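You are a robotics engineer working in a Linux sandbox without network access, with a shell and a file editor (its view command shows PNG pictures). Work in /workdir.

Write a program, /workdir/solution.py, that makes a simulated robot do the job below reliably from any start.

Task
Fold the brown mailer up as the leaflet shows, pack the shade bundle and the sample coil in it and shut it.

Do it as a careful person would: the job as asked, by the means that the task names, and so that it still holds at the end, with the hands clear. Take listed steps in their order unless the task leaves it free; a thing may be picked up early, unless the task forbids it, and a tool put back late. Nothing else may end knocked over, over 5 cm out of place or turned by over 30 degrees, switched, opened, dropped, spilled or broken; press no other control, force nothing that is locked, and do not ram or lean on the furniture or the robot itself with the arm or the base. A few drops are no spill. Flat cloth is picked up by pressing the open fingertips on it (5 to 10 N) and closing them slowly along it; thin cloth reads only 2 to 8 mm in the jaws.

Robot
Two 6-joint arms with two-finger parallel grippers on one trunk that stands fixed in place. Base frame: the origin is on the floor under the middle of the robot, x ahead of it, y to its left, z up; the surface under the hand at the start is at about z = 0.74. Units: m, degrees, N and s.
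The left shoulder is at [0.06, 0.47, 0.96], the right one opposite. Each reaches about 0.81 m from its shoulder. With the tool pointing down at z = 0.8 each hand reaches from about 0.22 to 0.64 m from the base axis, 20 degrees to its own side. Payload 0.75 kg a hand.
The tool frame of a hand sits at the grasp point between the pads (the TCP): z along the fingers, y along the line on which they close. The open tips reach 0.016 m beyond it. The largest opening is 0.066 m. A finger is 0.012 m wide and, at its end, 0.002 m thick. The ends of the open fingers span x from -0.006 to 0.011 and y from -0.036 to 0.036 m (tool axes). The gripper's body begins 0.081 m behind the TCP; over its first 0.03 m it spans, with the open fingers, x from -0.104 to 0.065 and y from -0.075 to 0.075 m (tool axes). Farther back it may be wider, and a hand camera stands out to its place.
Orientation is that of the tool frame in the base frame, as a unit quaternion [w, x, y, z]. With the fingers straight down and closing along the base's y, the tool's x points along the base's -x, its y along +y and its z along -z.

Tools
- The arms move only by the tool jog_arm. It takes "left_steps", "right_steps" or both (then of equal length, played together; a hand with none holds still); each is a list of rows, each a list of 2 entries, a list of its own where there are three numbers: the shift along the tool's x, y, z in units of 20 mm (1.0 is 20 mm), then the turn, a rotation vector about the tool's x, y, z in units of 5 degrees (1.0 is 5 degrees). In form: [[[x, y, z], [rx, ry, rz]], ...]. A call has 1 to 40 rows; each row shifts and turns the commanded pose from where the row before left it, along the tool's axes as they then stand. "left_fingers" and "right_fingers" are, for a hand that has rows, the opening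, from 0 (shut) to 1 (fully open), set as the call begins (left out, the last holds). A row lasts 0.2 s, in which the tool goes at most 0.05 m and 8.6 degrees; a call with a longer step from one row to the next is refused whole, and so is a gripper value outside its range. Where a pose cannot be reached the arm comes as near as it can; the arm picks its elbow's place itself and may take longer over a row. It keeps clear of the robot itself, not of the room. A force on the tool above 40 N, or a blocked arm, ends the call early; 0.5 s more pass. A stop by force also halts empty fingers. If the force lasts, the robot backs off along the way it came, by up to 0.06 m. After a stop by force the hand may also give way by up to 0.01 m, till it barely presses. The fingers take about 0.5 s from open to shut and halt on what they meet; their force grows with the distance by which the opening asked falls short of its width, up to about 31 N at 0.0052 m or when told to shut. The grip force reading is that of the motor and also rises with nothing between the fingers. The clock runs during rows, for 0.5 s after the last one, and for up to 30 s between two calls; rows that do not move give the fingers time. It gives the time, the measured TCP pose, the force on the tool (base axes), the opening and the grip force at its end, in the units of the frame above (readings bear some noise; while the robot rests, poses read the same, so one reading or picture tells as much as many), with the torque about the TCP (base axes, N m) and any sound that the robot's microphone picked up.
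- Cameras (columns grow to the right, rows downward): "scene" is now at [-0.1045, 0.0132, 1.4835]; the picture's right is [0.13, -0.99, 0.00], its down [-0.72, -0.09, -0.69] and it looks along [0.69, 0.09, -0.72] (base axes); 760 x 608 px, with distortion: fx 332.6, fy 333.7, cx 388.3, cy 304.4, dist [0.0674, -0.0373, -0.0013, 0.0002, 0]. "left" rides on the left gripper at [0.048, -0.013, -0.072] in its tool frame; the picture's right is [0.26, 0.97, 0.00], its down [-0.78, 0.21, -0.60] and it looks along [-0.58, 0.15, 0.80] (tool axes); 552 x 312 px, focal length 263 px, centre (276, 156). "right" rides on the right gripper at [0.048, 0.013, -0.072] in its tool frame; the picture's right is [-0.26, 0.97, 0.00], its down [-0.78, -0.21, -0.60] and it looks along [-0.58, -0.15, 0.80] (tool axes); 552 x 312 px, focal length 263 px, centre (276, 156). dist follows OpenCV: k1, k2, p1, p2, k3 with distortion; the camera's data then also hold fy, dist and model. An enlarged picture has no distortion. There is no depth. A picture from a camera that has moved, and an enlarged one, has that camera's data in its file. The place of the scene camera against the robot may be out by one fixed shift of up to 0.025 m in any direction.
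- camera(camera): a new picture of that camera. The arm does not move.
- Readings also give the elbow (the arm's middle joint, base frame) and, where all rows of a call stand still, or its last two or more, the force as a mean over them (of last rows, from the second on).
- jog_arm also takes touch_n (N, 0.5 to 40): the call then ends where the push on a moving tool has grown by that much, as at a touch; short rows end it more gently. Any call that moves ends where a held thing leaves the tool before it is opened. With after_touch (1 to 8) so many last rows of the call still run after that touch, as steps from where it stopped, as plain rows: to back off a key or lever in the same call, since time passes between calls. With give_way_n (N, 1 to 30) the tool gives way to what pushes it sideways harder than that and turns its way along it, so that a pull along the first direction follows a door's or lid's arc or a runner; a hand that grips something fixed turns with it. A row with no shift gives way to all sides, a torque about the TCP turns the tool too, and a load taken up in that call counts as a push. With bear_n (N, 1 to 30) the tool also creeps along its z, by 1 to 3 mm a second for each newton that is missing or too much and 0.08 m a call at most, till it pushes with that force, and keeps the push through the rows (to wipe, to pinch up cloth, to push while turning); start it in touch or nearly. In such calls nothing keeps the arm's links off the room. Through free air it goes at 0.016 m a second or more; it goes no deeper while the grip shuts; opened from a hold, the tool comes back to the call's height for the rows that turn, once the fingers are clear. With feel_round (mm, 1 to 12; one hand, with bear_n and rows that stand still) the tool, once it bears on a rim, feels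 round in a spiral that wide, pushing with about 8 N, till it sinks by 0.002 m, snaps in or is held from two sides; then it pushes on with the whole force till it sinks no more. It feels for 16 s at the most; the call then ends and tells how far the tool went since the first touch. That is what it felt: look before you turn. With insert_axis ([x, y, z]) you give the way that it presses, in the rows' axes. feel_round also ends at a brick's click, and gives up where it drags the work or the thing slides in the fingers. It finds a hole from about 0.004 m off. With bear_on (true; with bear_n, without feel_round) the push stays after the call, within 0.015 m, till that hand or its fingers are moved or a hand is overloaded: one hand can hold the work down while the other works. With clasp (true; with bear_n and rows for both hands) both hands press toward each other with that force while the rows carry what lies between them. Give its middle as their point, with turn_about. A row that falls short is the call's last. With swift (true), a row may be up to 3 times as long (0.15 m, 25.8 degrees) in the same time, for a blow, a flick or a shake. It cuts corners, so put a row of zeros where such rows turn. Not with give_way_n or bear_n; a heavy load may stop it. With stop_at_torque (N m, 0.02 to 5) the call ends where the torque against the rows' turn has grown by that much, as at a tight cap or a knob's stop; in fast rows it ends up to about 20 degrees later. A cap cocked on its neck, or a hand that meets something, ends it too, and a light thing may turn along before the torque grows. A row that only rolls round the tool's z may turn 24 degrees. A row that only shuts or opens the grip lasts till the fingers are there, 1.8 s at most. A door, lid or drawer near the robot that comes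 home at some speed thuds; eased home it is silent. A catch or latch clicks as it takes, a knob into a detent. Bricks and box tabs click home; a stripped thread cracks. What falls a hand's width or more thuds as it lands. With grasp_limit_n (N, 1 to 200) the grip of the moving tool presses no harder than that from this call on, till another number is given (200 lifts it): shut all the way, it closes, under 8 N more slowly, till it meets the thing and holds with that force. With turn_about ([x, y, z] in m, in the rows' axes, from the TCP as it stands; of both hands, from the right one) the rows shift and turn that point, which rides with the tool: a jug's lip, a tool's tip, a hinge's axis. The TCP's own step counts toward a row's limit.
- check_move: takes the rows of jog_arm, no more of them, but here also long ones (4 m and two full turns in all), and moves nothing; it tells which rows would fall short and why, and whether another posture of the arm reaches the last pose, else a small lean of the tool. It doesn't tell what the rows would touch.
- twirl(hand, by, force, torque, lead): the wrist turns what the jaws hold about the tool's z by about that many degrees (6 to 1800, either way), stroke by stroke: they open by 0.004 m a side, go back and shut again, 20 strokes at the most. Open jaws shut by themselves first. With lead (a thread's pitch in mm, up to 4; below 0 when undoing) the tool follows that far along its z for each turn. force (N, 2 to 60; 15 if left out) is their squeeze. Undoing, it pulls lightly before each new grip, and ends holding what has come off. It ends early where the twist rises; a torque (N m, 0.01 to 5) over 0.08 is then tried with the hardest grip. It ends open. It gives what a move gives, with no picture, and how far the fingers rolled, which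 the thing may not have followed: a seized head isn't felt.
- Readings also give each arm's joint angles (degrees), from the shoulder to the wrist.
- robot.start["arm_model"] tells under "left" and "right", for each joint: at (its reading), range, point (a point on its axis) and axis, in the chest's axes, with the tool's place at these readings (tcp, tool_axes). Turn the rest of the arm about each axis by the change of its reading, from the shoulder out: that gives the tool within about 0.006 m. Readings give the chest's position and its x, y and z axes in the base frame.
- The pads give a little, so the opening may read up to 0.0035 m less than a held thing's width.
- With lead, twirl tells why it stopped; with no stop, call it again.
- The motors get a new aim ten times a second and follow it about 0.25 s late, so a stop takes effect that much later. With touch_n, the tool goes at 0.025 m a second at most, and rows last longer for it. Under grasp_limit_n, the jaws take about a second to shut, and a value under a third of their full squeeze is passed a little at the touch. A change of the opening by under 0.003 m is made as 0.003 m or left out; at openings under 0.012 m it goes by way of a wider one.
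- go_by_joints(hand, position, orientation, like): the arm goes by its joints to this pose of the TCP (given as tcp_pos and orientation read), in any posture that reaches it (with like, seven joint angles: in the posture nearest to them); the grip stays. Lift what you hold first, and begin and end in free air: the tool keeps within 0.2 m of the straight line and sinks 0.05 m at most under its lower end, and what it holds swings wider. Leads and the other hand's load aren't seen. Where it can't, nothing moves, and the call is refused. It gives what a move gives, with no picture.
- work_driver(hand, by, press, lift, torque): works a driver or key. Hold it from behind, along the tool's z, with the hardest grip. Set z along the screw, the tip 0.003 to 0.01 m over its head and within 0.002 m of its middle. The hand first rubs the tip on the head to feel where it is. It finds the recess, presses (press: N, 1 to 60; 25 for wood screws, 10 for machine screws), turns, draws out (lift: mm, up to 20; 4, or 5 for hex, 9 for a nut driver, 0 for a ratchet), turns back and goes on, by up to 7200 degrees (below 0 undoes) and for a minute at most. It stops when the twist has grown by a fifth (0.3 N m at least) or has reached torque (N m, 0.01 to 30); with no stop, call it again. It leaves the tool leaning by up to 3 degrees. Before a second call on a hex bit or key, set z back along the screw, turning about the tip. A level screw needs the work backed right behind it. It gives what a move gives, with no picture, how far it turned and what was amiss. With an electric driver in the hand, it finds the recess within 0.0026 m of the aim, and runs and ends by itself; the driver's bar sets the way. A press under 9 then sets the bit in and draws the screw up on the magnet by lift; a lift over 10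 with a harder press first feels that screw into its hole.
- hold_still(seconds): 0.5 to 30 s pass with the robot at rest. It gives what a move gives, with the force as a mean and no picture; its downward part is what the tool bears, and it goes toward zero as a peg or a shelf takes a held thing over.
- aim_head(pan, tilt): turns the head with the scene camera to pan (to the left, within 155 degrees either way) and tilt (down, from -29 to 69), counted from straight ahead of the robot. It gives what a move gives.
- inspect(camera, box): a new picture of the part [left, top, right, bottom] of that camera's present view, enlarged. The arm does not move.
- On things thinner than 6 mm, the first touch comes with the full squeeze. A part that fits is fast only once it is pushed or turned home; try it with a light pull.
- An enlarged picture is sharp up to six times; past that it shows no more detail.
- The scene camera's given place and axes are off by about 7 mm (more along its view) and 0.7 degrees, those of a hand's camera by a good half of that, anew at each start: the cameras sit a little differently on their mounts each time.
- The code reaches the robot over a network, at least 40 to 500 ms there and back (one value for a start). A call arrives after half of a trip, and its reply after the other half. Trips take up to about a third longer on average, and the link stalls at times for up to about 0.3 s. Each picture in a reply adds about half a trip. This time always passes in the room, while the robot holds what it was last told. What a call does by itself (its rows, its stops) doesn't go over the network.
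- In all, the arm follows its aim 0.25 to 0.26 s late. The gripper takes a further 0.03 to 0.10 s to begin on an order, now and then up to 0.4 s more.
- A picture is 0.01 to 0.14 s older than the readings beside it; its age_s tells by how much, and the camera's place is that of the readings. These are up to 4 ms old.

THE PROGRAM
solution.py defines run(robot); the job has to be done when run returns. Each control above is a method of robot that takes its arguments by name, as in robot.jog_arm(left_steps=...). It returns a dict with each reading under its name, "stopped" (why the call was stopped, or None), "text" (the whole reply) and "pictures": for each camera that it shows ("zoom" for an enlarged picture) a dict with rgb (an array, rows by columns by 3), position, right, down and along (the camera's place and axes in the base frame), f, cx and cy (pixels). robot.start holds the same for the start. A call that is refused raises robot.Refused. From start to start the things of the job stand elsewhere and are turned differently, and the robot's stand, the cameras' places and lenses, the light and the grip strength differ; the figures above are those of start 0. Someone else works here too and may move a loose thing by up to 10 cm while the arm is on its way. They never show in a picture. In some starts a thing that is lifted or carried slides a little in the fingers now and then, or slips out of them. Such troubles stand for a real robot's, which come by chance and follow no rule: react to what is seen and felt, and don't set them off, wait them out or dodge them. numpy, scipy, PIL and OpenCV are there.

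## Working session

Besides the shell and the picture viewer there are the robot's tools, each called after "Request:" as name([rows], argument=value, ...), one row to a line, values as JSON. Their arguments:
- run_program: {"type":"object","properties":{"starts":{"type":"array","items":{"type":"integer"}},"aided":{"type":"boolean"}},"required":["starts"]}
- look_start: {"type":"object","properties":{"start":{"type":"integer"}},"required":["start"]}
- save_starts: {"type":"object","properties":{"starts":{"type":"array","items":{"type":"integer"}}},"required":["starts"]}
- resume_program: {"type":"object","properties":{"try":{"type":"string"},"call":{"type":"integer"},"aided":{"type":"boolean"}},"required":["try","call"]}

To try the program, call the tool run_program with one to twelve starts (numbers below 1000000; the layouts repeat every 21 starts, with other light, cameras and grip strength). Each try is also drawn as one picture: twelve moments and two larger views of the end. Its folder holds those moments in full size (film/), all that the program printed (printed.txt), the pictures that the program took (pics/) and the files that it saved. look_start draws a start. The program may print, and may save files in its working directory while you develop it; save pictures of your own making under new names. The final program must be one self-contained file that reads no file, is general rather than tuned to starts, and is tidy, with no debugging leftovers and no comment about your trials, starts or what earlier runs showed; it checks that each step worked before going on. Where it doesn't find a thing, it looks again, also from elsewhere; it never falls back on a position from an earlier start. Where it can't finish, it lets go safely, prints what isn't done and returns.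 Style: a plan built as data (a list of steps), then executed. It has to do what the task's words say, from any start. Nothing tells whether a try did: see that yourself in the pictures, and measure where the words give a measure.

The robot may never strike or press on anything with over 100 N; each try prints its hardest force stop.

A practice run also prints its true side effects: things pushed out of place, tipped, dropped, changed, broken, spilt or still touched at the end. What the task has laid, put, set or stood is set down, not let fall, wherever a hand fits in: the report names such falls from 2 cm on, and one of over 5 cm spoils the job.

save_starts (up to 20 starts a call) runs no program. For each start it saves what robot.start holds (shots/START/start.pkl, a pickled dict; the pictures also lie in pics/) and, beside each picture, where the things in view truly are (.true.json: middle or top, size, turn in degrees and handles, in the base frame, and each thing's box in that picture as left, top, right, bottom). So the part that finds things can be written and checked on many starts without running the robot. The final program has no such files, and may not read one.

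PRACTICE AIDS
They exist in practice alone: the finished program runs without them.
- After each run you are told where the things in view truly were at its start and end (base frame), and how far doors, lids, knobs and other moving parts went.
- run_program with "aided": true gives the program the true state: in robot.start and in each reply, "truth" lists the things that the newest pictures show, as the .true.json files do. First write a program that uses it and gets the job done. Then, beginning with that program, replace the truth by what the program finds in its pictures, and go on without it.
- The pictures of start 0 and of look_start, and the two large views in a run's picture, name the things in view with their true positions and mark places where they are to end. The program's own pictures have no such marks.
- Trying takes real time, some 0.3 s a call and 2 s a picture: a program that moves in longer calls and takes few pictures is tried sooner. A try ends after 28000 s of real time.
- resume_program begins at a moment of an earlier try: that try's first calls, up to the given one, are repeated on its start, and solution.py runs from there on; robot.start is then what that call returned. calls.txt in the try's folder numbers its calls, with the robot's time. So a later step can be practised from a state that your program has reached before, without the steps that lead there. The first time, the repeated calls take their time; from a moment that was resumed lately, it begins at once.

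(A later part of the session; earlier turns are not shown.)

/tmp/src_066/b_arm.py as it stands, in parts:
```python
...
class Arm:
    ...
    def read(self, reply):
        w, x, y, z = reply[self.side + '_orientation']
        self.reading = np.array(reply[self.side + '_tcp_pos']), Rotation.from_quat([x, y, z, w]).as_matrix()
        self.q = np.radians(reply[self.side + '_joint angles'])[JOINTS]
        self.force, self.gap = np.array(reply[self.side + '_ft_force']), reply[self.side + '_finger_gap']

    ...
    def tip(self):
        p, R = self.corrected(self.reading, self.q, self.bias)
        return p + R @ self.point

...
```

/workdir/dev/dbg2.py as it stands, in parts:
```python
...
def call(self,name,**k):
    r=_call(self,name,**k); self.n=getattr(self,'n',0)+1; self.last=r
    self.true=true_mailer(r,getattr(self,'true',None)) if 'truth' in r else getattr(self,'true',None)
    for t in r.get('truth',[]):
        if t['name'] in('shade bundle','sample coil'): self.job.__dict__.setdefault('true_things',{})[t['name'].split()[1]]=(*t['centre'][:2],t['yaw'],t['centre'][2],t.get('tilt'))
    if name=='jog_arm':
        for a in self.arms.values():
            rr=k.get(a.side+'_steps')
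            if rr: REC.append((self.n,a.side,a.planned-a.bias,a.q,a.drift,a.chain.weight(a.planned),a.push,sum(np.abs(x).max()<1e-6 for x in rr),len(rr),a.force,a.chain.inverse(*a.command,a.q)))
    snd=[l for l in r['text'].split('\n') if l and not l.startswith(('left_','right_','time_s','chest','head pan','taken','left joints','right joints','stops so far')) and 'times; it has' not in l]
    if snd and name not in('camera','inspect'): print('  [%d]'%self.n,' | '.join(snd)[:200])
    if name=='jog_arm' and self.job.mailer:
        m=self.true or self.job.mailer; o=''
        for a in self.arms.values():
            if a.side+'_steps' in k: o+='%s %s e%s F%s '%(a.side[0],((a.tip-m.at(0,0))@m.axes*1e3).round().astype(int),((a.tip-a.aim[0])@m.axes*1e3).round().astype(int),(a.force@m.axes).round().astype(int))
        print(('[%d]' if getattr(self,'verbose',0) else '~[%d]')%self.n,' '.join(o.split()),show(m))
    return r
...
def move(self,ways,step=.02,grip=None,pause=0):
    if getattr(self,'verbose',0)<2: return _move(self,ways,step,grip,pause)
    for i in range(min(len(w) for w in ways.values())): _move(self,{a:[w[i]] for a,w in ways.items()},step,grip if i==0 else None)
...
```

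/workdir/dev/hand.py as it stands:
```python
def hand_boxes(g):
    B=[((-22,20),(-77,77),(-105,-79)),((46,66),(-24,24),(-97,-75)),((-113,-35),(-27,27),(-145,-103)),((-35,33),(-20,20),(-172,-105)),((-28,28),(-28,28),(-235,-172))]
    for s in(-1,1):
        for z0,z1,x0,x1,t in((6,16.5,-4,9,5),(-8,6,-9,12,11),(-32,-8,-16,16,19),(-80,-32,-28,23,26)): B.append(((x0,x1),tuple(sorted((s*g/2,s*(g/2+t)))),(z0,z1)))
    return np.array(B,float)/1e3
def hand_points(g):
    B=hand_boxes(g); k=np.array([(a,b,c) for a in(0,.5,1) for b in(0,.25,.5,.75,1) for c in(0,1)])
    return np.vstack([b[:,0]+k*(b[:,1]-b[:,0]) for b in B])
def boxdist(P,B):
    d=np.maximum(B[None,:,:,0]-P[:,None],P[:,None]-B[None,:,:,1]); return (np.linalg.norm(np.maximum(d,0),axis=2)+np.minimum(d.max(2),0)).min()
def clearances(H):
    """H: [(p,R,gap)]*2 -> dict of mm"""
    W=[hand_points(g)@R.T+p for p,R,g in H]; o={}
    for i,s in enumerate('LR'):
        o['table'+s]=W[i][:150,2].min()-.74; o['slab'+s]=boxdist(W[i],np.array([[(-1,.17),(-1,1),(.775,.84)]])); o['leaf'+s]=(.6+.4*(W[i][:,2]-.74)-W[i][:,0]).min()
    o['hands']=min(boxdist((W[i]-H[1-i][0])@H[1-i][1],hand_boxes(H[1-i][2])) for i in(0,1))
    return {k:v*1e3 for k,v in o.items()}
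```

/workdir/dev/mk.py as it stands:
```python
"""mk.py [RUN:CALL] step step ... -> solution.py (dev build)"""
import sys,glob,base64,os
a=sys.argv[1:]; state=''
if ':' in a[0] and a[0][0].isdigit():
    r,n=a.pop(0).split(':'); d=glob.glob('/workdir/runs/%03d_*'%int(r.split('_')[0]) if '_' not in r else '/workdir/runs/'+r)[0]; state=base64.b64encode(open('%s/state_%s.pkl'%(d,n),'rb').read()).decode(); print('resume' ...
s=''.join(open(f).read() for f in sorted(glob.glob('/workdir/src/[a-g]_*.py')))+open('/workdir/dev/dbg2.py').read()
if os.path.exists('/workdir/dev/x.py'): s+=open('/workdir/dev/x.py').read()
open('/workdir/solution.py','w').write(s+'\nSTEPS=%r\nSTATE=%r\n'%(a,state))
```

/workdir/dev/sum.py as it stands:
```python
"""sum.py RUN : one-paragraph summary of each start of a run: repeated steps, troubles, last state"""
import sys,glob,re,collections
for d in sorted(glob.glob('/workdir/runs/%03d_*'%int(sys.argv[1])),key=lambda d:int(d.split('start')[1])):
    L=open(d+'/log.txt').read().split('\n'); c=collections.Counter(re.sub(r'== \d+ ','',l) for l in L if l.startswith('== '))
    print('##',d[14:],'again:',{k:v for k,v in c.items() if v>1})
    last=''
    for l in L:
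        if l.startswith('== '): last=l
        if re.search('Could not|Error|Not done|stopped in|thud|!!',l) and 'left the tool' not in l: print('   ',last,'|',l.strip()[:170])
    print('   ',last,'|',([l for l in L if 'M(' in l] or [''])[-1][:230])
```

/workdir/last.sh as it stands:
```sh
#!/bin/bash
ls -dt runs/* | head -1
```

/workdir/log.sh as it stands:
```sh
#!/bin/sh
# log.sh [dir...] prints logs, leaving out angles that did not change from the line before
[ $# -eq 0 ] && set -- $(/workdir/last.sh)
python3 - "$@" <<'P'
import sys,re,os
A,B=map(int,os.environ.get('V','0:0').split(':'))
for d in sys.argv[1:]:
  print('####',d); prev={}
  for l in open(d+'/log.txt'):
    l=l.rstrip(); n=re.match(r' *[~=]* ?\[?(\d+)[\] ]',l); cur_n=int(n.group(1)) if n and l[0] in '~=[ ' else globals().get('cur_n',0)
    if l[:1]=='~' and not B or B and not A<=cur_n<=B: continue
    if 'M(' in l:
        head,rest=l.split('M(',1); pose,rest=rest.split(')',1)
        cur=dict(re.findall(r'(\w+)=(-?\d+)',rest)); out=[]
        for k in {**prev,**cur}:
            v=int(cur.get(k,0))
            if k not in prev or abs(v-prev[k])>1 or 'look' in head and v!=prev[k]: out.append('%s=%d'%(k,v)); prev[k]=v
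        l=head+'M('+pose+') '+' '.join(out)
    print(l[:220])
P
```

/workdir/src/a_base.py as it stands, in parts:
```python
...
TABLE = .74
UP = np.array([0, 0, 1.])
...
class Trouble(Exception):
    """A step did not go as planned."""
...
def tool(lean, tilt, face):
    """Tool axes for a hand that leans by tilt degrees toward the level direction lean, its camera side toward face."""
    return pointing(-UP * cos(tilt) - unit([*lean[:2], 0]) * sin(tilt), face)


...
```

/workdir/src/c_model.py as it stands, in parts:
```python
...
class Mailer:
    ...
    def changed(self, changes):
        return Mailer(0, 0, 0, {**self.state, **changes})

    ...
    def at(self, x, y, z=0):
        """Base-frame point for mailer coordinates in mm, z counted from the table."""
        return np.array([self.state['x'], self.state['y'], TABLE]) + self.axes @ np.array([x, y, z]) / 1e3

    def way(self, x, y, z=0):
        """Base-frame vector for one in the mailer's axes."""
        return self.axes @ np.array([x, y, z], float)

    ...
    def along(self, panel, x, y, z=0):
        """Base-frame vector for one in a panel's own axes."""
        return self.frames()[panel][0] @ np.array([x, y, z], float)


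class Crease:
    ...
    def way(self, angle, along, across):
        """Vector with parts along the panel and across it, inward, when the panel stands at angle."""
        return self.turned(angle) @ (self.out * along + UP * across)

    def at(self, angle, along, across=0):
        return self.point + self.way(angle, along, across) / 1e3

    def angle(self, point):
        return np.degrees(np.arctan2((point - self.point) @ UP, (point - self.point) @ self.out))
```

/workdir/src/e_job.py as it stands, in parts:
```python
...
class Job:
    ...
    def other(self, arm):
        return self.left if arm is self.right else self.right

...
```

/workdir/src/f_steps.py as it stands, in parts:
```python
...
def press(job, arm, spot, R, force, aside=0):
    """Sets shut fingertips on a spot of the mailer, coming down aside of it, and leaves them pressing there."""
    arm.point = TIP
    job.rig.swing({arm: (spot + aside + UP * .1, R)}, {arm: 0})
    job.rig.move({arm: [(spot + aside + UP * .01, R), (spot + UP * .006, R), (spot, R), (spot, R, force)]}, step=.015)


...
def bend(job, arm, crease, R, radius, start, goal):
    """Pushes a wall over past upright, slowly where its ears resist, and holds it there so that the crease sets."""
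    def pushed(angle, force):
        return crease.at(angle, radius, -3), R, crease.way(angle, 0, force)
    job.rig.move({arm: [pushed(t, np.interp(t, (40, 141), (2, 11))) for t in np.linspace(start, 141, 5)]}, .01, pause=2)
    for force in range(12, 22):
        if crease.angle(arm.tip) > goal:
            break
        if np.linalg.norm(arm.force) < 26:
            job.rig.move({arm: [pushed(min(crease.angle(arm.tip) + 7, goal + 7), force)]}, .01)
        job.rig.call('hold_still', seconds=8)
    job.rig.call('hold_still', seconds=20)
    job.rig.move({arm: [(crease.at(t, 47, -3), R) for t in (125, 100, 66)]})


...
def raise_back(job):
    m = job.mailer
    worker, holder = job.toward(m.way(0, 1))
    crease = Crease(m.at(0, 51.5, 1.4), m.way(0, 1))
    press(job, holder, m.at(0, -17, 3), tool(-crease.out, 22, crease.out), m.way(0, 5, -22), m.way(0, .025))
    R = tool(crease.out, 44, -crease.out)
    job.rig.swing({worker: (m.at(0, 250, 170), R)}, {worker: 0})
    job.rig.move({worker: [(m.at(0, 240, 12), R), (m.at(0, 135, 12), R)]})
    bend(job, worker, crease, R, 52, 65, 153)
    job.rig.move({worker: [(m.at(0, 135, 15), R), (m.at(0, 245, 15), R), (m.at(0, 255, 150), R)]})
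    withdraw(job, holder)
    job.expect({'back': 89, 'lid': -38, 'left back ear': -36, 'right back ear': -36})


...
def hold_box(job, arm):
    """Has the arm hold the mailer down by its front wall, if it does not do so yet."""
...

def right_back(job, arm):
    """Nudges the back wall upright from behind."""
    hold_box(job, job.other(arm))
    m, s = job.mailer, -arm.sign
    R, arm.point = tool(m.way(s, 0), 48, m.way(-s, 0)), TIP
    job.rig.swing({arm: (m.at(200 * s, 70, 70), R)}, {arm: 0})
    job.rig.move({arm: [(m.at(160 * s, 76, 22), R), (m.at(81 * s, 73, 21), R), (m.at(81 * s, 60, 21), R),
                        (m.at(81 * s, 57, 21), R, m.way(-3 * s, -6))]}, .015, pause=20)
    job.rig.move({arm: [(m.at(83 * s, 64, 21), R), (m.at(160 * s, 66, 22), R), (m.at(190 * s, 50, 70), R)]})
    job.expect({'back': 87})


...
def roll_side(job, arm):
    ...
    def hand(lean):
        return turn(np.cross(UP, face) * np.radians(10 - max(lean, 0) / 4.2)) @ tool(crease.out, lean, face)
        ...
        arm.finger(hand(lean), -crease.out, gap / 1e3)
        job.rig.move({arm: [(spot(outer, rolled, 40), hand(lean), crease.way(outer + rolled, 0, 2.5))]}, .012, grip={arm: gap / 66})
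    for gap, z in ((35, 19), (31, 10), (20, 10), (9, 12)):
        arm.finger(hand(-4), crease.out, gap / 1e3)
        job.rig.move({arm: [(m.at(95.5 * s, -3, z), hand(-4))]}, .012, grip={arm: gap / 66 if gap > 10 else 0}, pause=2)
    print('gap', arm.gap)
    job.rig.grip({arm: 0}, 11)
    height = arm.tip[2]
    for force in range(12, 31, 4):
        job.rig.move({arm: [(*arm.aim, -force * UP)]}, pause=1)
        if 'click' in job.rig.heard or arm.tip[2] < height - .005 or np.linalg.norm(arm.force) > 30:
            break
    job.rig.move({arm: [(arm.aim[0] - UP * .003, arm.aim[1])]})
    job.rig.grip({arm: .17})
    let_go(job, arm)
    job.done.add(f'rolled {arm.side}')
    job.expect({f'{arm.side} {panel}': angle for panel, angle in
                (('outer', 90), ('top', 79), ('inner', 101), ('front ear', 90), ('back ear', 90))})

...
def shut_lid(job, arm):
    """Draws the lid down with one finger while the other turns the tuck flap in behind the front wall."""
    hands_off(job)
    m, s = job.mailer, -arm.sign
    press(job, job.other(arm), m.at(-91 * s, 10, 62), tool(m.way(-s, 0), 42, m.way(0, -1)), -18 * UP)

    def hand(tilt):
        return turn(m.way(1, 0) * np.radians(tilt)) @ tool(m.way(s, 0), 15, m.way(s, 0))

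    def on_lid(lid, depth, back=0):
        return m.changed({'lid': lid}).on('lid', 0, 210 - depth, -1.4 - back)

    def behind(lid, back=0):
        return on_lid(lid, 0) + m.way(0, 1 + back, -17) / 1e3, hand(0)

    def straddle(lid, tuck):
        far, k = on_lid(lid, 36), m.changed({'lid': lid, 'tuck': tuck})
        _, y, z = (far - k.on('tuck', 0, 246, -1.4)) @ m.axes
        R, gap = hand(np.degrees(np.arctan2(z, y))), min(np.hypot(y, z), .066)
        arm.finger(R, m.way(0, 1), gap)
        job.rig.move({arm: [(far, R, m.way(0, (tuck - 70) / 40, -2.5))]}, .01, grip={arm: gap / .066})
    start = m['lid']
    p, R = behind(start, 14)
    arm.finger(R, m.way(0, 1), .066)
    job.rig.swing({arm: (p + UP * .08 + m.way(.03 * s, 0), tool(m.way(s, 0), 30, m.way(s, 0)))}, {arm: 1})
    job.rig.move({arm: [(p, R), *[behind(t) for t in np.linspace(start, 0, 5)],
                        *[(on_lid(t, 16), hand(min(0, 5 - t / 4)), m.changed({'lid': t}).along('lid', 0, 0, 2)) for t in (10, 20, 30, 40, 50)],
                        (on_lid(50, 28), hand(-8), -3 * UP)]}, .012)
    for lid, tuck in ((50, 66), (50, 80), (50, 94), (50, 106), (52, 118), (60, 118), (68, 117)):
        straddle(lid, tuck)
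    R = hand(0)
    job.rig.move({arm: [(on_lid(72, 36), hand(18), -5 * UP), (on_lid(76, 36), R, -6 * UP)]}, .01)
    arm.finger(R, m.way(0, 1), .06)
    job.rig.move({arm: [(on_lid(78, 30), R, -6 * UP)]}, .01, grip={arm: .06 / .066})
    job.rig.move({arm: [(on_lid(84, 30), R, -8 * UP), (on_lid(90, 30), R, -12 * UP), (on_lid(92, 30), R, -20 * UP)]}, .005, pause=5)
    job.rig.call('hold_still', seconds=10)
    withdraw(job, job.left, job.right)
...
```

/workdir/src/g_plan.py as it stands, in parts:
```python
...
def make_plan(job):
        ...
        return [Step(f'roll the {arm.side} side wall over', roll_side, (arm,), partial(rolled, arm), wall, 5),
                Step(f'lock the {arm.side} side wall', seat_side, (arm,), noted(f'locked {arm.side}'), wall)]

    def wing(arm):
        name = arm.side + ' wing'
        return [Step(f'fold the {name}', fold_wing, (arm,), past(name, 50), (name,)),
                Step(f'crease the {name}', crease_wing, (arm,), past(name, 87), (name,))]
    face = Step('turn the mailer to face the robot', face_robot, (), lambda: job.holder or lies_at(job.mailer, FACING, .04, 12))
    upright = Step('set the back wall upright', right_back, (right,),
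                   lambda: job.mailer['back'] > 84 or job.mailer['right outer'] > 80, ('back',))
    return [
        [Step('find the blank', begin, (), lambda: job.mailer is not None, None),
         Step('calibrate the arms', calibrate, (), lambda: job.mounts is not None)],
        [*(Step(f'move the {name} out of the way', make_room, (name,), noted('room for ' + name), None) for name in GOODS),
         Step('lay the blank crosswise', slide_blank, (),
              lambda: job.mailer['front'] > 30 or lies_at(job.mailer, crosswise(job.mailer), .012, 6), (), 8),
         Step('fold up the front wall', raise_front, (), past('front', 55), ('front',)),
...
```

```bash
cd /workdir && python3 dev/sum.py 85
```

```text
## 085_start13 again: {'lay the blank crosswise': 2}
    == 367 shut the lid | [389] look M(361,-2,-90.6) F=89 B=91 Lid=91 T=88 Lfe=89 Lbe=90 Lo=90 Lt=87 Li=92 Lw=101 Rfe=90 Rbe=90 Ro=90 Rt=87 Ri=93 Rw=100
## 085_start14 again: {'lay the blank crosswise': 3, 'crease the right wing': 2}
    == 376 shut the lid | [398] look M(359,-2,-89.7) F=89 B=91 Lid=91 T=88 Lfe=89 Lbe=90 Lo=90 Lt=88 Li=92 Lw=99 Rfe=89 Rbe=90 Ro=90 Rt=89 Ri=90 Rw=99
## 085_start15 again: {'lay the blank crosswise': 2, 'set the back wall upright': 3}
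    == 214 set the back wall upright | Not done: set the back wall upright, and all that follows it.
    == 214 set the back wall upright | [223] look M(352,0,-92.2) F=85 B=78 Lid=-30 Lfe=75 Lbe=88 Rfe=88 Rbe=86 Ro=48 Rt=41 Ri=66 Rw=1
## 085_start16 again: {'lay the blank crosswise': 3, 'crease the right wing': 2, 'shut the lid': 3}
    == 413 shut the lid | [415] stopped in row 9 (right hand): the force on the tool passed its limit at 41 N (the readings are from after the stop); the commanded pose is now the measured one
    == 413 shut the lid | Could not shut the lid: a move was stopped: stopped in row 9 (right hand): the force on the tool passed its limit at 41 N (the readings are from after the stop); the comm
    == 421 shut the lid | [422] stopped in row 8 (right hand): the force on the tool passed its limit at 48 N (the readings are from after the stop); the commanded pose is now the measured one
    == 421 shut the lid | Could not shut the lid: a move was stopped: stopped in row 8 (right hand): the force on the tool passed its limit at 48 N (the readings are from after the stop); the comm
    == 421 shut the lid | Not done: shut the lid, and all that follows it.
    == 421 shut the lid | [428] look M(310,-309,-162.0 t99) F=90 B=90 Lid=7 T=67 Lfe=89 Lbe=89 Lo=90 Lt=90 Li=90 Lw=100 Rfe=89 Rbe=89 Ro=90 Rt=88 Ri=92 Rw=100
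```

```bash
cd /workdir && V=385:428 ./log.sh runs/085_start16 | cut -c1-140; n=$(grep -m1 'fold up the back' runs/085_start15/log.txt | cut -d' ' -f2); V=$((n+4)):$((n+24)) ./log.sh runs/085_start15 | cut -c1-130;  grep -A2 -m1 '^cal' runs/085_start15/log.txt | cut -c1-200
```

```text
#### runs/085_start16
[385] look M(357,1,-88.0) F=89 B=89 Lid=-41 T=60 Lfe=89 Lbe=89 Lo=90 Lt=90 Li=89 Lw=100 Rfe=89 Rbe=89 Ro=90 Rt=87 Ri=92 Rw=100
== 385 shut the lid
~[386] r [ 37 -48 39] e[0 1 1] F[-1 0 -2] M(357,-2,-87.0) 
~[387] r [ 65 -47 130] e[ 0 3 -2] F[ 1 0 -3] M(357,-2,-87.0) 
~[388] r [324 -43 233] e[-2 0 3] F[-1 3 1] M(357,-2,-87.2) 
[389] look M(357,-2,-87.2) Lid=-40 Rt=88 Ri=91
~[390] r [ 92 9 162] e[ 1 -1 0] F[ 2 -4 1] M(357,-2,-87.0) 
~[391] r [92 8 61] e[ 0 -2 -1] F[-1 3 15] M(357,-2,-87.0) 
~[392] l [-28 135 198] e[1 1 0] F[-5 -5 -1] M(357,-2,-87.0) 
~[393] l [ -4 108 106] e[-3 0 -2] F[-6 -4 1] M(248,-4,-89.0) Lid=-32
~[394] l [ -3 114 101] e[-3 0 -2] F[-5 -5 0] M(248,-4,-89.0) Lid=-36 T=62
~[395] l [ -1 113 100] e[-1 0 -3] F[ 7 5 -1] M(249,-4,-89.0) Lid=-38 T=69
~[396] l [ -2 115 101] e[-2 2 -2] F[ 6 4 -1] M(249,-4,-89.0) T=74
~[397] l [ -2 118 103] e[-3 3 0] F[5 2 0] M(247,-3,-89.0) T=78
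  [398] stopped in row 2 (left hand): the held thing left the tool; the commanded pose is now the measured one
~[398] l [ 0 120 118] e[-1 10 17] F[-1 0 1] M(250,-5,-88.0 t9) Lid=-21 T=68
~[401] l [ 0 120 116] e[-1 9 15] F[0 2 7] M(250,-5,-88.0 t11) Lid=-18
~[402] l [ -1 129 99] e[-1 5 5] F[2 2 6] M(232,-7,-88.0 t53) Lid=31 T=64
~[403] l [ -2 123 98] e[ 0 7 12] F[-2 0 13] M(235,-8,-88.0 t58) F=91 B=87 Lid=46
  [404] stopped in row 5 (left hand): the held thing left the tool; the commanded pose is now the measured one
~[404] l [ -1 139 81] e[-4 4 4] F[4 1 1] M(213,-4,-88.0 t61) B=89 Lid=29
~[407] l [ -2 143 72] e[-4 -1 -6] F[-7 -3 1] M(204,-3,-89.0 t58) Lid=16
~[408] l [ -7 143 71] e[-7 3 -6] F[ 6 5 -1] M(202,-3,-90.0 t59) 
~[409] l [ -9 142 41] e[-15 -6 -19] F[0 3 2] M(191,0,-89.0 t74) Lid=25 T=66
~[411] l [ -9 126 137] e[-1 0 -1] F[ 0 0 -3] r [129 161 127] e[1 1 0] F[-3 3 -2] M(213,3,-90.0 t43) B=91 Lid=12
~[412] l [-324 75 231] e[1 0 1] F[1 5 1] r [336 76 231] e[1 1 1] F[-1 3 0] M(255,5,-90.0 t90) 
[413] look M(255,5,-90.0 t90) T=67
== 413 shut the lid
~[414] r [ 91 10 163] e[0 0 1] F[0 1 2] M(255,5,-90.0 t90) Lid=6
  [415] stopped in row 9 (right hand): the force on the tool passed its limit at 41 N (the readings are from after the stop); the commanded 
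~[415] r [ 89 10 107] e[-15 3 45] F[-2 -1 1] M(260,18,-91.0 t89) 
Could not shut the lid: a move was stopped: stopped in row 9 (right hand): the force on the tool passed its limit at 41 N (the readings are 
~[417] r [ 83 8 114] e[-3 1 7] F[-3 2 -1] M(262,15,-90.0 t87) 
~[418] r [ 61 7 167] e[-1 3 6] F[-3 3 -3] M(266,-45,-91.0 t87) 
~[420] r [-11 29 229] e[ 2 1 -1] F[ 0 0 -4] M(309,-308,-160.0 t99) Lid=8
[421] look M(309,-308,-161.0 t99) B=90 Li=90
== 421 shut the lid
  [422] stopped in row 8 (right hand): the force on the tool passed its limit at 48 N (the readings are from after the stop); the commanded 
~[422] r [ 36 8 208] e[-34 -3 46] F[1 2 0] M(294,-327,-172.0 t89) 
Could not shut the lid: a move was stopped: stopped in row 8 (right hand): the force on the tool passed its limit at 48 N (the readings are 
~[424] r [ 37 7 211] e[-2 -2 3] F[ 0 0 -3] M(297,-324,-171.0 t89) 
~[425] r [ 38 9 274] e[-3 -2 6] F[ 0 0 -3] M(270,-327,-171.0 t90) 
~[427] r [-12 28 230] e[0 2 0] F[ 4 0 -2] M(310,-309,-162.0 t98) 
[428] look M(310,-309,-162.0 t99) F=90 Lid=7 Ri=92
Not done: shut the lid, and all that follows it.
#### runs/085_start15
~[96] l [ 0 134 10] e[ 0 -1 -2] F[-3 3 3] M(363,-49,0.9) F=68 B=49 T=1 Lfe=-6 Rfe=-4
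~[97] l [ 5 15 39] e[5 2 2] F[-2 12 10] M(363,-49,1.2) B=136 Lid=-41 Lbe=-3 Rbe=-3
~[98] l [ 6 15 38] e[6 2 2] F[-3 13 10] M(363,-49,0.9) 
~[100] l [ 6 13 37] e[6 2 2] F[-3 12 12] M(363,-49,0.9) B=139 Lid=-45 Lbe=-7 Rbe=-7
~[102] l [ 6 13 37] e[6 1 3] F[-2 12 11] M(363,-50,0.9) Lid=-47 Lbe=-11 Rbe=-11
~[104] l [ 6 12 36] e[6 1 3] F[-1 11 12] M(363,-50,0.9) B=142 Lid=-50 Lbe=-14 Rbe=-14
~[106] l [ 6 12 35] e[6 1 3] F[ 0 11 12] M(363,-50,0.6) Lbe=-16 Rbe=-16
~[108] l [ 6 11 35] e[6 1 3] F[ 0 10 13] M(363,-50,0.9) Lid=-52 Lbe=-18 Rbe=-18
~[110] l [ 6 10 34] e[5 1 3] F[ 0 10 12] M(362,-50,0.9) B=144 Lbe=-21 Rbe=-21
~[112] l [ 6 10 33] e[5 0 3] F[ 0 11 14] M(362,-50,0.9) Lid=-54 Lbe=-24 Rbe=-24
~[114] l [ 6 10 33] e[5 1 3] F[ 1 10 13] M(362,-51,0.9) B=146 Lid=-56 Lbe=-26 Rbe=-26
~[116] l [ 6 10 32] e[5 0 3] F[ 2 9 13] M(362,-51,0.9) Lbe=-28 Rbe=-28
cal 745 [0.5 1.3] [array([ 1.5,  0.4, -0.1, -3.7, -1.2,  1.1]), array([-0.9, -0.4,  0.7,  3.4, -1.3,  3.4])]
[45] look M(393,64,28.0) 
== 45 move the bundle out of the way
```

View /workdir/runs/085_start16/film.png

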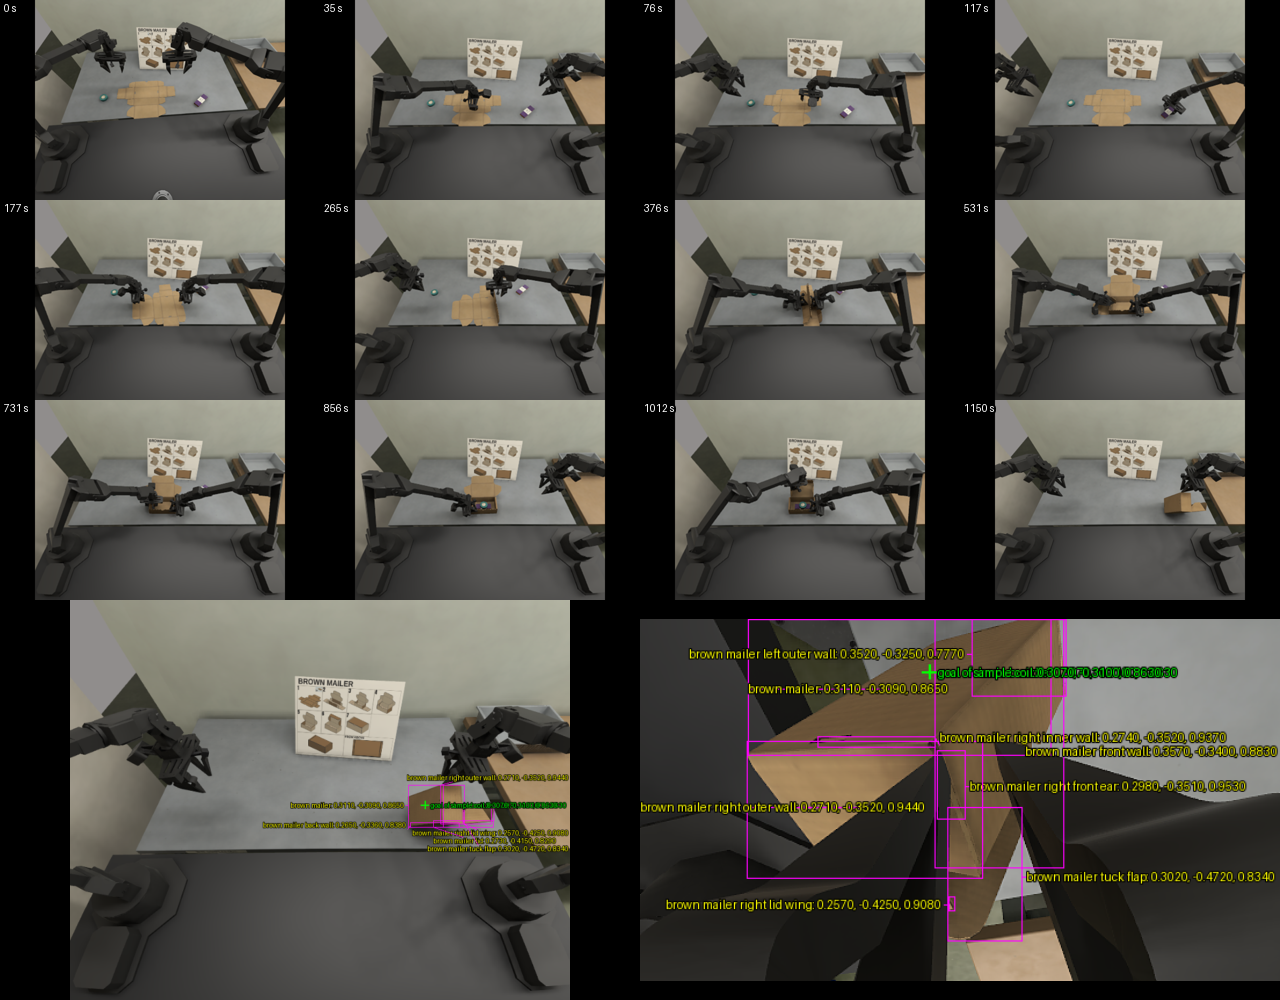

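```bash
cd /workdir && sed -i "s/if a.side+'_steps' in k: o+=/if a.side+'_steps' in k or np.abs(a.push).max()>1: o+=/" dev/dbg2.py && python3 dev/mk.py 085_start16:385 'shut_lid(job,job.left)!!' park look
```

```text
resume runs/085_start16 385
```

Request:
resume_program(try="runs/085_start16", call=385, aided=true)

```text
start 16: the program ran to its end; ended at 1140 s after 49 calls; force stops 0; side effects: none; picture: runs/086_start16/film.png
truly, at the start (base frame, m): brown mailer middle [0.428, 0.073, 0.741], turned 89.0 degrees; shade bundle middle [0.321, -0.32, 0.748], turned -51.0 degrees; brown mailer inside top [0.424, 0.073, 0.743], turned 89.0 degrees; sample coil middle [0.399, 0.38, 0.749], turned -148.0 degrees; brown mailer right wall top middle [0.431, 0.228, 0.741], turned to -0.0 degrees (shut 90.0, open 0.0); brown mailer right outer wall middle [0.431, 0.196, 0.741], turned to -0.0 degrees (shut 90.0, open 0.0); brown mailer right inner wall middle [0.432, 0.26, 0.741], turned to -0.0 degrees (shut 90.0, open 0.0); brown mailer right back ear middle [0.351, 0.186, 0.741], turned to 0.0 degrees (shut 90.0, open 0.0); brown mailer right front ear middle [0.51, 0.184, 0.741], turned to -0.0 degrees (shut 90.0, open 0.0); brown mailer right lid wing middle [0.27, 0.179, 0.741], turned to 0.0 degrees (shut 90.0, open 0.0); brown mailer back wall middle [0.347, 0.074, 0.741], turned to -0.0 degrees (shut 90.0, open 0.0); brown mailer front wall middle [0.509, 0.071, 0.741], turned to 0.0 degrees (shut 90.0, open 0.0); brown mailer left back ear middle [0.347, -0.038, 0.741], turned to 0.0 degrees (shut 90.0, open 0.0); brown mailer left inner wall middle [0.425, -0.115, 0.741], turned to -0.0 degrees (shut 90.0, open 0.0); brown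 mailer left wall top middle [0.426, -0.083, 0.741], turned to -0.0 degrees (shut 90.0, open 0.0); brown mailer left lid wing middle [0.266, -0.028, 0.741], turned to 0.0 degrees (shut 90.0, open 0.0)
truly, at the end (base frame, m): brown mailer middle [0.233, 0.0, 0.793], turned -88.0 degrees; brown mailer inside top [0.235, 0.0, 0.789], turned -88.0 degrees; sample coil middle [0.262, -0.003, 0.77], turned -88.0 degrees; brown mailer left front ear middle [0.259, 0.091, 0.822], turned to 89.4 degrees (shut 90.0, open 0.0); brown mailer right front ear middle [0.264, -0.09, 0.822], turned to 89.4 degrees (shut 90.0, open 0.0); brown mailer left outer wall middle [0.261, 0.094, 0.793], turned to 89.5 degrees (shut 90.0, open 0.0); brown mailer right wall top middle [0.295, -0.089, 0.793], turned to 87.3 degrees (shut 90.0, open 0.0); brown mailer right outer wall middle [0.266, -0.093, 0.793], turned to 89.5 degrees (shut 90.0, open 0.0); brown mailer left inner wall middle [0.261, 0.087, 0.793], turned to 89.7 degrees (shut 90.0, open 0.0); brown mailer right inner wall middle [0.267, -0.086, 0.793], turned to 91.9 degrees (shut 90.0, open 0.0); brown mailer left lid wing middle [0.337, 0.081, 0.769], turned to 99.7 degrees (shut 90.0, open 0.0); brown mailer left back ear middle [0.259, 0.091, 0.764], turned to 89.4 degrees (shut 90.0, open 0.0); brown mailer right back ear middle [0.264, -0.09, 0.764], turned to 89.4 degrees (shut 90.0, open 0.0); brown mailer right lid wing middle [0.342, -0.076, 0.769], turned to 99.8 degrees (shut 90.0, open 0.0); brown mailer front wall middle [0.263, 0.0, 0.844], turned to 90.6 degrees (shut 90.0, open 0.0); brown mailer tuck flap middle [0.399, 0.004, 0.779], turned to 64.0 degrees (shut 90.0, open 0.0)
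truly, parts that move: brown mailer right wall top turns from 90 (shut) to 0 (open) degrees: -0 at the start, -0.1 to 96.1 on the way, 87.3 at the end; brown mailer right outer wall turns from 90 (shut) to 0 (open) degrees: -0 at the start, -0 to 90.4 on the way, 89.5 at the end; brown mailer right inner wall turns from 90 (shut) to 0 (open) degrees: -0 at the start, -0 to 112.1 on the way, 91.9 at the end; brown mailer right back ear turns from 90 (shut) to 0 (open) degrees: 0 at the start, -58 to 155 on the way, 89.4 at the end; brown mailer right front ear turns from 90 (shut) to 0 (open) degrees: -0 at the start, -12.6 to 154 on the way, 89.4 at the end; brown mailer right lid wing turns from 90 (shut) to 0 (open) degrees: 0 at the start, -14.5 to 172 on the way, 99.8 at the end; brown mailer back wall turns from 90 (shut) to 0 (open) degrees: -0 at the start, -0.4 to 154.7 on the way, 90.7 at the end; brown mailer front wall turns from 90 (shut) to 0 (open) degrees: 0 at the start, 0 to 140.9 on the way, 90.6 at the end
```

```bash
cd /workdir && ./log.sh | cut -c1-160 | tail -n +8 | head -24
```

```text
[391] look M(357,-2,-87.2) 
[392] r [ 90 11 163] e[-1 1 1] F[ 2 -3 1] M(357,-2,-87.0) 
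[393] r [89 9 74] e[-2 -1 2] F[0 1 3] M(357,-2,-87.0) 
[394] r [90 9 69] e[-1 -1 1] F[0 2 3] M(357,-2,-87.0) 
[395] r [90 8 62] e[-2 -1 0] F[1 1 2] M(357,-2,-87.0) 
[396] r [91 9 61] e[ 0 -1 -1] F[ 0 2 15] M(357,-2,-87.0) 
[397] l [-30 135 197] e[-1 1 0] F[-6 -6 -1] r [91 9 61] e[ 0 -1 -1] F[ 0 3 16] M(357,-2,-87.0) 
[398] l [ 0 133 118] e[-1 -1 1] F[-8 -8 0] r [91 9 61] e[ 0 -1 -1] F[-1 1 15] M(357,-2,-87.0) 
[399] l [ 1 120 118] e[1 0 0] F[ 9 8 -1] r [91 9 61] e[ 0 -1 -1] F[-1 1 14] M(357,-2,-87.0) 
[400] l [ 1 107 129] e[0 1 1] F[9 8 0] r [91 9 61] e[ 0 -1 -1] F[ 0 1 15] M(357,-2,-87.0) Lid=-32
[401] l [ 0 92 137] e[-1 1 1] F[8 7 0] r [91 9 61] e[ 0 -1 -1] F[-1 2 15] M(357,-2,-87.0) Lid=-23
[402] l [ 0 91 142] e[-1 2 1] F[ 7 7 -1] r [100 17 45] e[ 8 -8 -17] F[ 1 -1 1] M(341,-2,-87.0 t2) Lid=-26
[403] l [ 0 98 143] e[-1 2 0] F[7 6 0] r [100 41 45] e[ 8 -9 -17] F[ 1 -2 2] M(317,-3,-87.0) 
[404] l [ 1 99 143] e[ 1 -7 0] F[ 3 2 -2] r [98 67 45] e[ 8 -9 -17] F[ 0 -1 2] M(291,-6,-87.0) Lid=-28
[405] l [ 0 101 139] e[ 2 -5 0] F[ 7 5 -1] r [97 83 45] e[ 8 -9 -17] F[ 1 -2 2] M(277,-7,-88.0) 
[406] l [ -1 101 132] e[ 0 -6 -2] F[6 5 0] r [98 95 45] e[ 8 -9 -17] F[ 0 -1 0] M(263,-8,-87.0) Lid=-31
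[407] l [ -2 99 126] e[ 0 -4 0] F[1 1 2] r [ 97 106 45] e[ 8 -9 -17] F[0 0 2] M(254,-7,-88.0) 
[408] l [ -2 95 116] e[ 0 -3 0] F[1 0 2] r [ 96 113 45] e[ 8 -9 -17] F[-1 -1 2] M(248,-7,-89.0) B=91
[409] l [ -8 108 105] e[-4 0 -3] F[-6 -4 1] r [ 95 114 44] e[ 8 -9 -18] F[ 0 -1 1] M(247,-8,-89.0) 
[410] l [ -7 114 100] e[-3 -1 -3] F[-7 -3 2] r [ 95 114 44] e[ 8 -9 -18] F[ 1 -1 1] M(247,-8,-89.0) Lid=-36 T=63
[411] l [ -5 115 99] e[-3 1 -4] F[ 7 5 -1] r [ 97 111 44] e[ 8 -9 -18] F[ 1 -1 1] M(248,-8,-88.0) T=73
[412] l [ -5 117 100] e[-2 3 -2] F[ 6 5 -1] r [ 97 111 44] e[ 8 -10 -18] F[0 0 1] M(248,-8,-88.0) T=78
[413] l [ -5 117 101] e[-3 3 -2] F[6 3 0] r [ 97 111 44] e[ 8 -10 -18] F[0 0 1] M(248,-8,-88.0) Lid=-38 T=81
  [414] stopped in row 2 (left hand): the held thing left the tool; the commanded pose is now the measured one
```

```bash
cd /workdir && V=172:223 ./log.sh runs/085_start15 | cut -c1-130 | grep -v -E '^~\[(18[0-9])\]'
```

```text
#### runs/085_start15
~[172] r [164 20 37] e[0 0 0] F[-3 4 -4] M(360,-1,-90.9) F=88 B=74 Lid=-30 T=1 Lfe=75 Lbe=89 Rfe=70 Rbe=88
~[173] r [329 -26 228] e[-1 -1 -2] F[ 0 -1 -3] M(360,-1,-90.9) 
[174] look M(360,-1,-90.9) 
== 174 set the back wall upright
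~[175] r [201 67 70] e[ 1 -3 0] F[ 1 -3 3] M(360,-1,-90.9) 
~[176] r [86 55 21] e[ 3 -1 0] F[ 4 8 -2] M(360,0,-90.0 t1) B=93 Rw=-2
~[177] r [193 48 69] e[ 2 0 -1] F[-3 4 -3] M(360,0,-90.3) B=84
~[178] r [331 -31 226] e[ 1 -3 -4] F[-1 0 -3] M(360,0,-90.3) 
[179] look M(360,0,-90.3) Lid=-31
== 179 roll the right side wall over
~[190] r [ 51 -10 74] e[-1 -3 1] F[ 5 -3 4] M(365,4,-87.5) Rt=57 Ri=18
~[191] r [52 -9 60] e[ 1 -2 1] F[ 5 -4 4] M(365,4,-87.5) Rt=62 Ri=37
~[192] r [56 -8 47] e[ 2 -1 2] F[ 5 -4 4] M(365,4,-87.9) Ro=88 Rt=78 Ri=42
~[193] r [63 -8 36] e[ 1 -1 2] F[ 3 -2 4] M(365,4,-87.9) Ri=64
~[194] r [ 96 -10 21] e[-2 -2 2] F[ 5 -4 2] M(364,4,-87.8) Rt=75 Ri=77
~[195] r [ 95 -10 12] e[-3 -2 2] F[-2 0 2] M(364,4,-87.8) Ri=85
~[196] r [ 95 -10 11] e[-4 -2 1] F[-7 4 -4] M(364,4,-87.9) Ri=97
~[197] r [94 -9 10] e[-5 -4 -2] F[-9 3 0] M(362,4,-88.5) Ro=90 Rt=67 Ri=113
gap 0.0084
~[198] r [ 93 -10 10] e[-5 -6 -2] F[-8 3 1] M(362,3,-89.1) 
~[199] r [93 -9 11] e[-5 -6 -1] F[-2 -2 8] M(361,3,-89.1) 
~[200] r [93 -9 11] e[-4 -6 -1] F[-4 0 10] M(361,3,-89.1) 
~[201] r [93 -9 10] e[-4 -6 -1] F[-2 -1 12] M(361,3,-89.1) 
~[202] r [93 -9 10] e[-4 -6 -2] F[-3 0 14] M(361,3,-89.1) 
~[203] r [93 -9 9] e[-4 -6 -3] F[-7 4 14] M(361,3,-89.1) Rt=70 Ri=110
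~[204] r [ 93 -10 9] e[-4 -7 0] F[ 2 -3 0] M(361,3,-88.8) 
~[205] r [94 -6 11] e[-4 -3 2] F[ 1 -1 -2] M(361,3,-89.1) Rt=68 Ri=112
~[206] r [93 -4 11] e[-5 -1 2] F[-4 0 -2] M(361,3,-89.1) Rt=64 Ri=102
~[207] r [ 94 -13 139] e[ 1 -3 0] F[ 0 0 -3] M(360,2,-89.4) F=88 Rfe=88 Rbe=87 Ro=52 Rt=41 Ri=66
~[208] r [330 -37 230] e[-1 -1 0] F[-2 4 0] M(360,2,-89.0) 
[209] look M(360,2,-89.0) F=87 B=81 Lbe=88 Rw=-1 Lo=0
== 209 set the back wall upright
~[210] r [199 73 70] e[0 0 0] F[-1 -3 3] M(360,2,-89.7) 
~[211] r [81 66 24] e[4 1 3] F[ 4 9 -2] M(355,1,-91.2 t3) F=92 Rw=2 Ro=56 Rt=46 Ri=71
~[212] r [188 62 69] e[ 1 0 -1] F[-2 4 -4] M(355,1,-91.2) F=89 Ro=52 Rt=41 Ri=66
~[213] r [331 -19 231] e[-1 0 1] F[-1 4 1] M(355,1,-91.0) 
[214] look M(355,1,-91.0) B=80 Lid=-30 Rbe=86 Rw=1
== 214 set the back wall upright
~[215] r [199 69 70] e[-1 -1 0] F[ 3 -5 2] M(355,1,-90.9) 
~[216] r [83 67 25] e[5 5 4] F[ 5 10 -2] M(352,0,-92.5 t3) F=93 Ro=54
~[217] r [187 58 68] e[ 0 0 -2] F[-2 4 -3] M(352,0,-92.5) F=89 B=78 Ro=48
~[218] r [331 -13 229] e[ 0 -2 -1] F[ 1 -1 -4] M(352,0,-92.0) 
[219] look M(352,0,-92.0) 
Not done: set the back wall upright, and all that follows it.
~[220] l [-39 -45 38] e[ 1 -1 0] F[ 0 0 -4] M(352,0,-92.0) F=85
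~[221] l [-68 -45 132] e[ 0 -1 0] F[ 0 -1 -3] M(352,0,-92.0) 
~[222] l [-329 -35 230] e[ 0 -1 0] F[2 3 1] M(352,0,-92.2) 
[223] look M(352,0,-92.2) T=0
```

```bash
cd /workdir && for d in 080_start9 080_start11 085_start13 085_start14 085_start16; do echo $d; awk '/^== .*(roll|lock)/{p=1;print} /^== .*(pack|turn|fold|set)/{p=0} p&&/click|gap/{print substr($0,1,70)} p&&/gap/{g=1} g&&/^~/{ if (match($0,/F\[[^]]*\]/)) ; } p&&/look/{s=""; n=split($0,a," "); for(i=1;i<=n;i++) if (a[i]~/^(B|[LR][oti])=/) s=s" "a[i]; print "   look" s}' runs/$d/log.txt | tr '\n' ';' | sed 's/== [0-9]* //g; s/side wall//g; s/  */ /g'; echo; done
```

```text
080_start9
roll the right over;gap 0.0085; look B=82 Ro=90 Rt=75 Ri=104;lock the right ; [242] heard: click; look B=88 Ro=90 Rt=88 Ri=92;roll the left over; look B=88 Ro=90 Rt=88 Ri=92; look B=88 Ro=90 Rt=88 Ri=92;gap 0.0085; look B=88 Lo=90 Lt=77 Li=102 Ro=90 Rt=88 Ri=92;lock the left ; [288] heard: click; look B=89 Lo=90 Lt=89 Li=90 Ro=90 Rt=88 Ri=92;
080_start11
roll the right over;gap 0.0083; look B=82 Ro=90 Rt=74 Ri=106;lock the right ; [251] heard: click; look B=88 Ro=90 Rt=84 Ri=95;roll the left over; look B=88 Ro=90 Rt=84 Ri=95; look B=88 Ro=90 Rt=84 Ri=95;gap 0.0083; [290] heard: click; look B=89 Lo=90 Lt=80 Li=99 Ro=90 Rt=84 Ri=95;lock the left ; look B=89 Lo=90 Lt=89 Li=91 Ro=90 Rt=84 Ri=95;
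085_start13
roll the right over;gap 0.0087; [215] heard: click; look B=88 Ro=90 Rt=80 Ri=99;lock the right ; look B=88 Ro=90 Rt=87 Ri=92;roll the left over; look B=88 Ro=90 Rt=87 Ri=92; look B=88 Ro=90 Rt=87 Ri=92;gap 0.0084; [263] heard: click; look B=89 Lo=90 Lt=80 Li=100 Ro=90 Rt=87 Ri=92;lock the left ; look B=89 Lo=90 Lt=88 Li=91 Ro=90 Rt=87 Ri=92;
085_start14
roll the right over;gap 0.0084; [219] heard: click; look B=88 Ro=90 Rt=81 Ri=98;lock the right ; look B=88 Ro=90 Rt=89 Ri=90;roll the left over; look B=88 Ro=90 Rt=89 Ri=90; look B=88 Ro=90 Rt=89 Ri=90;gap 0.0084; [264] heard: click; look B=89 Lo=90 Lt=80 Li=99 Ro=90 Rt=89 Ri=90;lock the left ; look B=89 Lo=90 Lt=88 Li=91 Ro=90 Rt=89 Ri=90;
085_start16
roll the right over;gap 0.0084; [227] heard: click; look B=88 Ro=90 Rt=81 Ri=98;lock the right ; look B=88 Ro=90 Rt=88 Ri=91;roll the left over; look B=88 Ro=90 Rt=88 Ri=91; look B=88 Ro=90 Rt=88 Ri=91;gap 0.0084; [274] heard: click; look B=89 Lo=90 Lt=80 Li=99 Ro=90 Rt=88 Ri=91;lock the left ; look B=89 Lo=90 Lt=91 Li=88 Ro=90 Rt=88 Ri=91;
```

```bash
cd /workdir && python3 - <<'E'
s=open('src/f_steps.py').read()
old=s[s.index("    for force in range(12, 22):\n        if crease.angle"):s.index("    job.rig.call('hold_still', seconds=20)")]
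new='''    force = 11
    for _ in range(14):
        if crease.angle(arm.tip) > goal:
            break
        force += 2 * (np.linalg.norm(arm.force) < 21)
        job.rig.move({arm: [pushed(crease.angle(arm.tip) + 6, force)]}, .01)
        job.rig.call('hold_still', seconds=8)
'''
s=s.replace(old,new)
s=s.replace("bend(job, worker, crease, R, 52, 65, 153)","bend(job, worker, crease, R, 52, 65, 154)")
s=s.replace('''def right_back(job, arm):
    """Nudges the back wall upright from behind."""
    hold_box(job, job.other(arm))
''','''def right_back(job):
    """Nudges the back wall upright from behind, on a side whose wall still lies flat."""
    arm = job.right if job.mailer['right outer'] < 20 else job.left
    hold_box(job, job.other(arm))
''')
s=s.replace('''    for force in range(12, 31, 4):
        job.rig.move({arm: [(*arm.aim, -force * UP)]}, pause=1)
        if 'click' in job.rig.heard or arm.tip[2] < height - .005 or np.linalg.norm(arm.force) > 30:''','''    for force in range(12, 41, 4):
        job.rig.move({arm: [(*arm.aim, -force * UP)]}, pause=1)
        if 'click' in job.rig.heard or arm.tip[2] < height - .005 or np.linalg.norm(arm.force) > 26:''')
s=s.replace('''    press(job, job.other(arm), m.at(-91 * s, 10, 62), tool(m.way(-s, 0), 42, m.way(0, -1)), -18 * UP)
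''','''    holder = job.other(arm)
    press(job, holder, m.at(-87.5 * s, 18, 62), tool(m.way(-s, 0), 42, m.way(0, -1)), m.way(3 * s, 0, -20))
''')
old=s[s.index("    job.rig.move({arm: [(p, R), *[behind(t)"):s.index("    for lid, tuck in ((50, 66)")]
new='''    for way in ([(p, R), *[behind(t) for t in np.linspace(start, start / 2, 3)]], [behind(start / 4), behind(0)],
                [drawn(10), drawn(20)], [drawn(30), drawn(40), drawn(50), (on_lid(50, 28), hand(-8), -3 * UP)]):
        job.rig.move({arm: way}, .012)
        if holder.tip[2] < TABLE + .056:
            raise Trouble('the holding hand slipped off the side wall')
'''
s=s.replace(old,new)
s=s.replace('''    def straddle(lid, tuck):
''','''    def drawn(lid):
        return on_lid(lid, 16), hand(min(0, 5 - lid / 4)), m.changed({'lid': lid}).along('lid', 0, 0, 2)

    def straddle(lid, tuck):
''')
open('src/f_steps.py','w').write(s)
s=open('src/g_plan.py').read()
s=s.replace("right_back, (right,),","right_back, (),")
open('src/g_plan.py','w').write(s)
E
grep -n right_back dev/fuzz.py; python3 dev/mk.py 085_start16:385 'shut_lid(job,job.left)!' park look
```

```text
50:    C+=[('fold_ear',lambda:box(),(s,'front')),('fold_ear',lambda s=s:box({s+' back ear':-36+U(6)}),(s,'back')),('right_back',lambda:box(ears),(s,)),('roll_side',lambda:box(ears),(s,)),
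resume runs/085_start16 385
```

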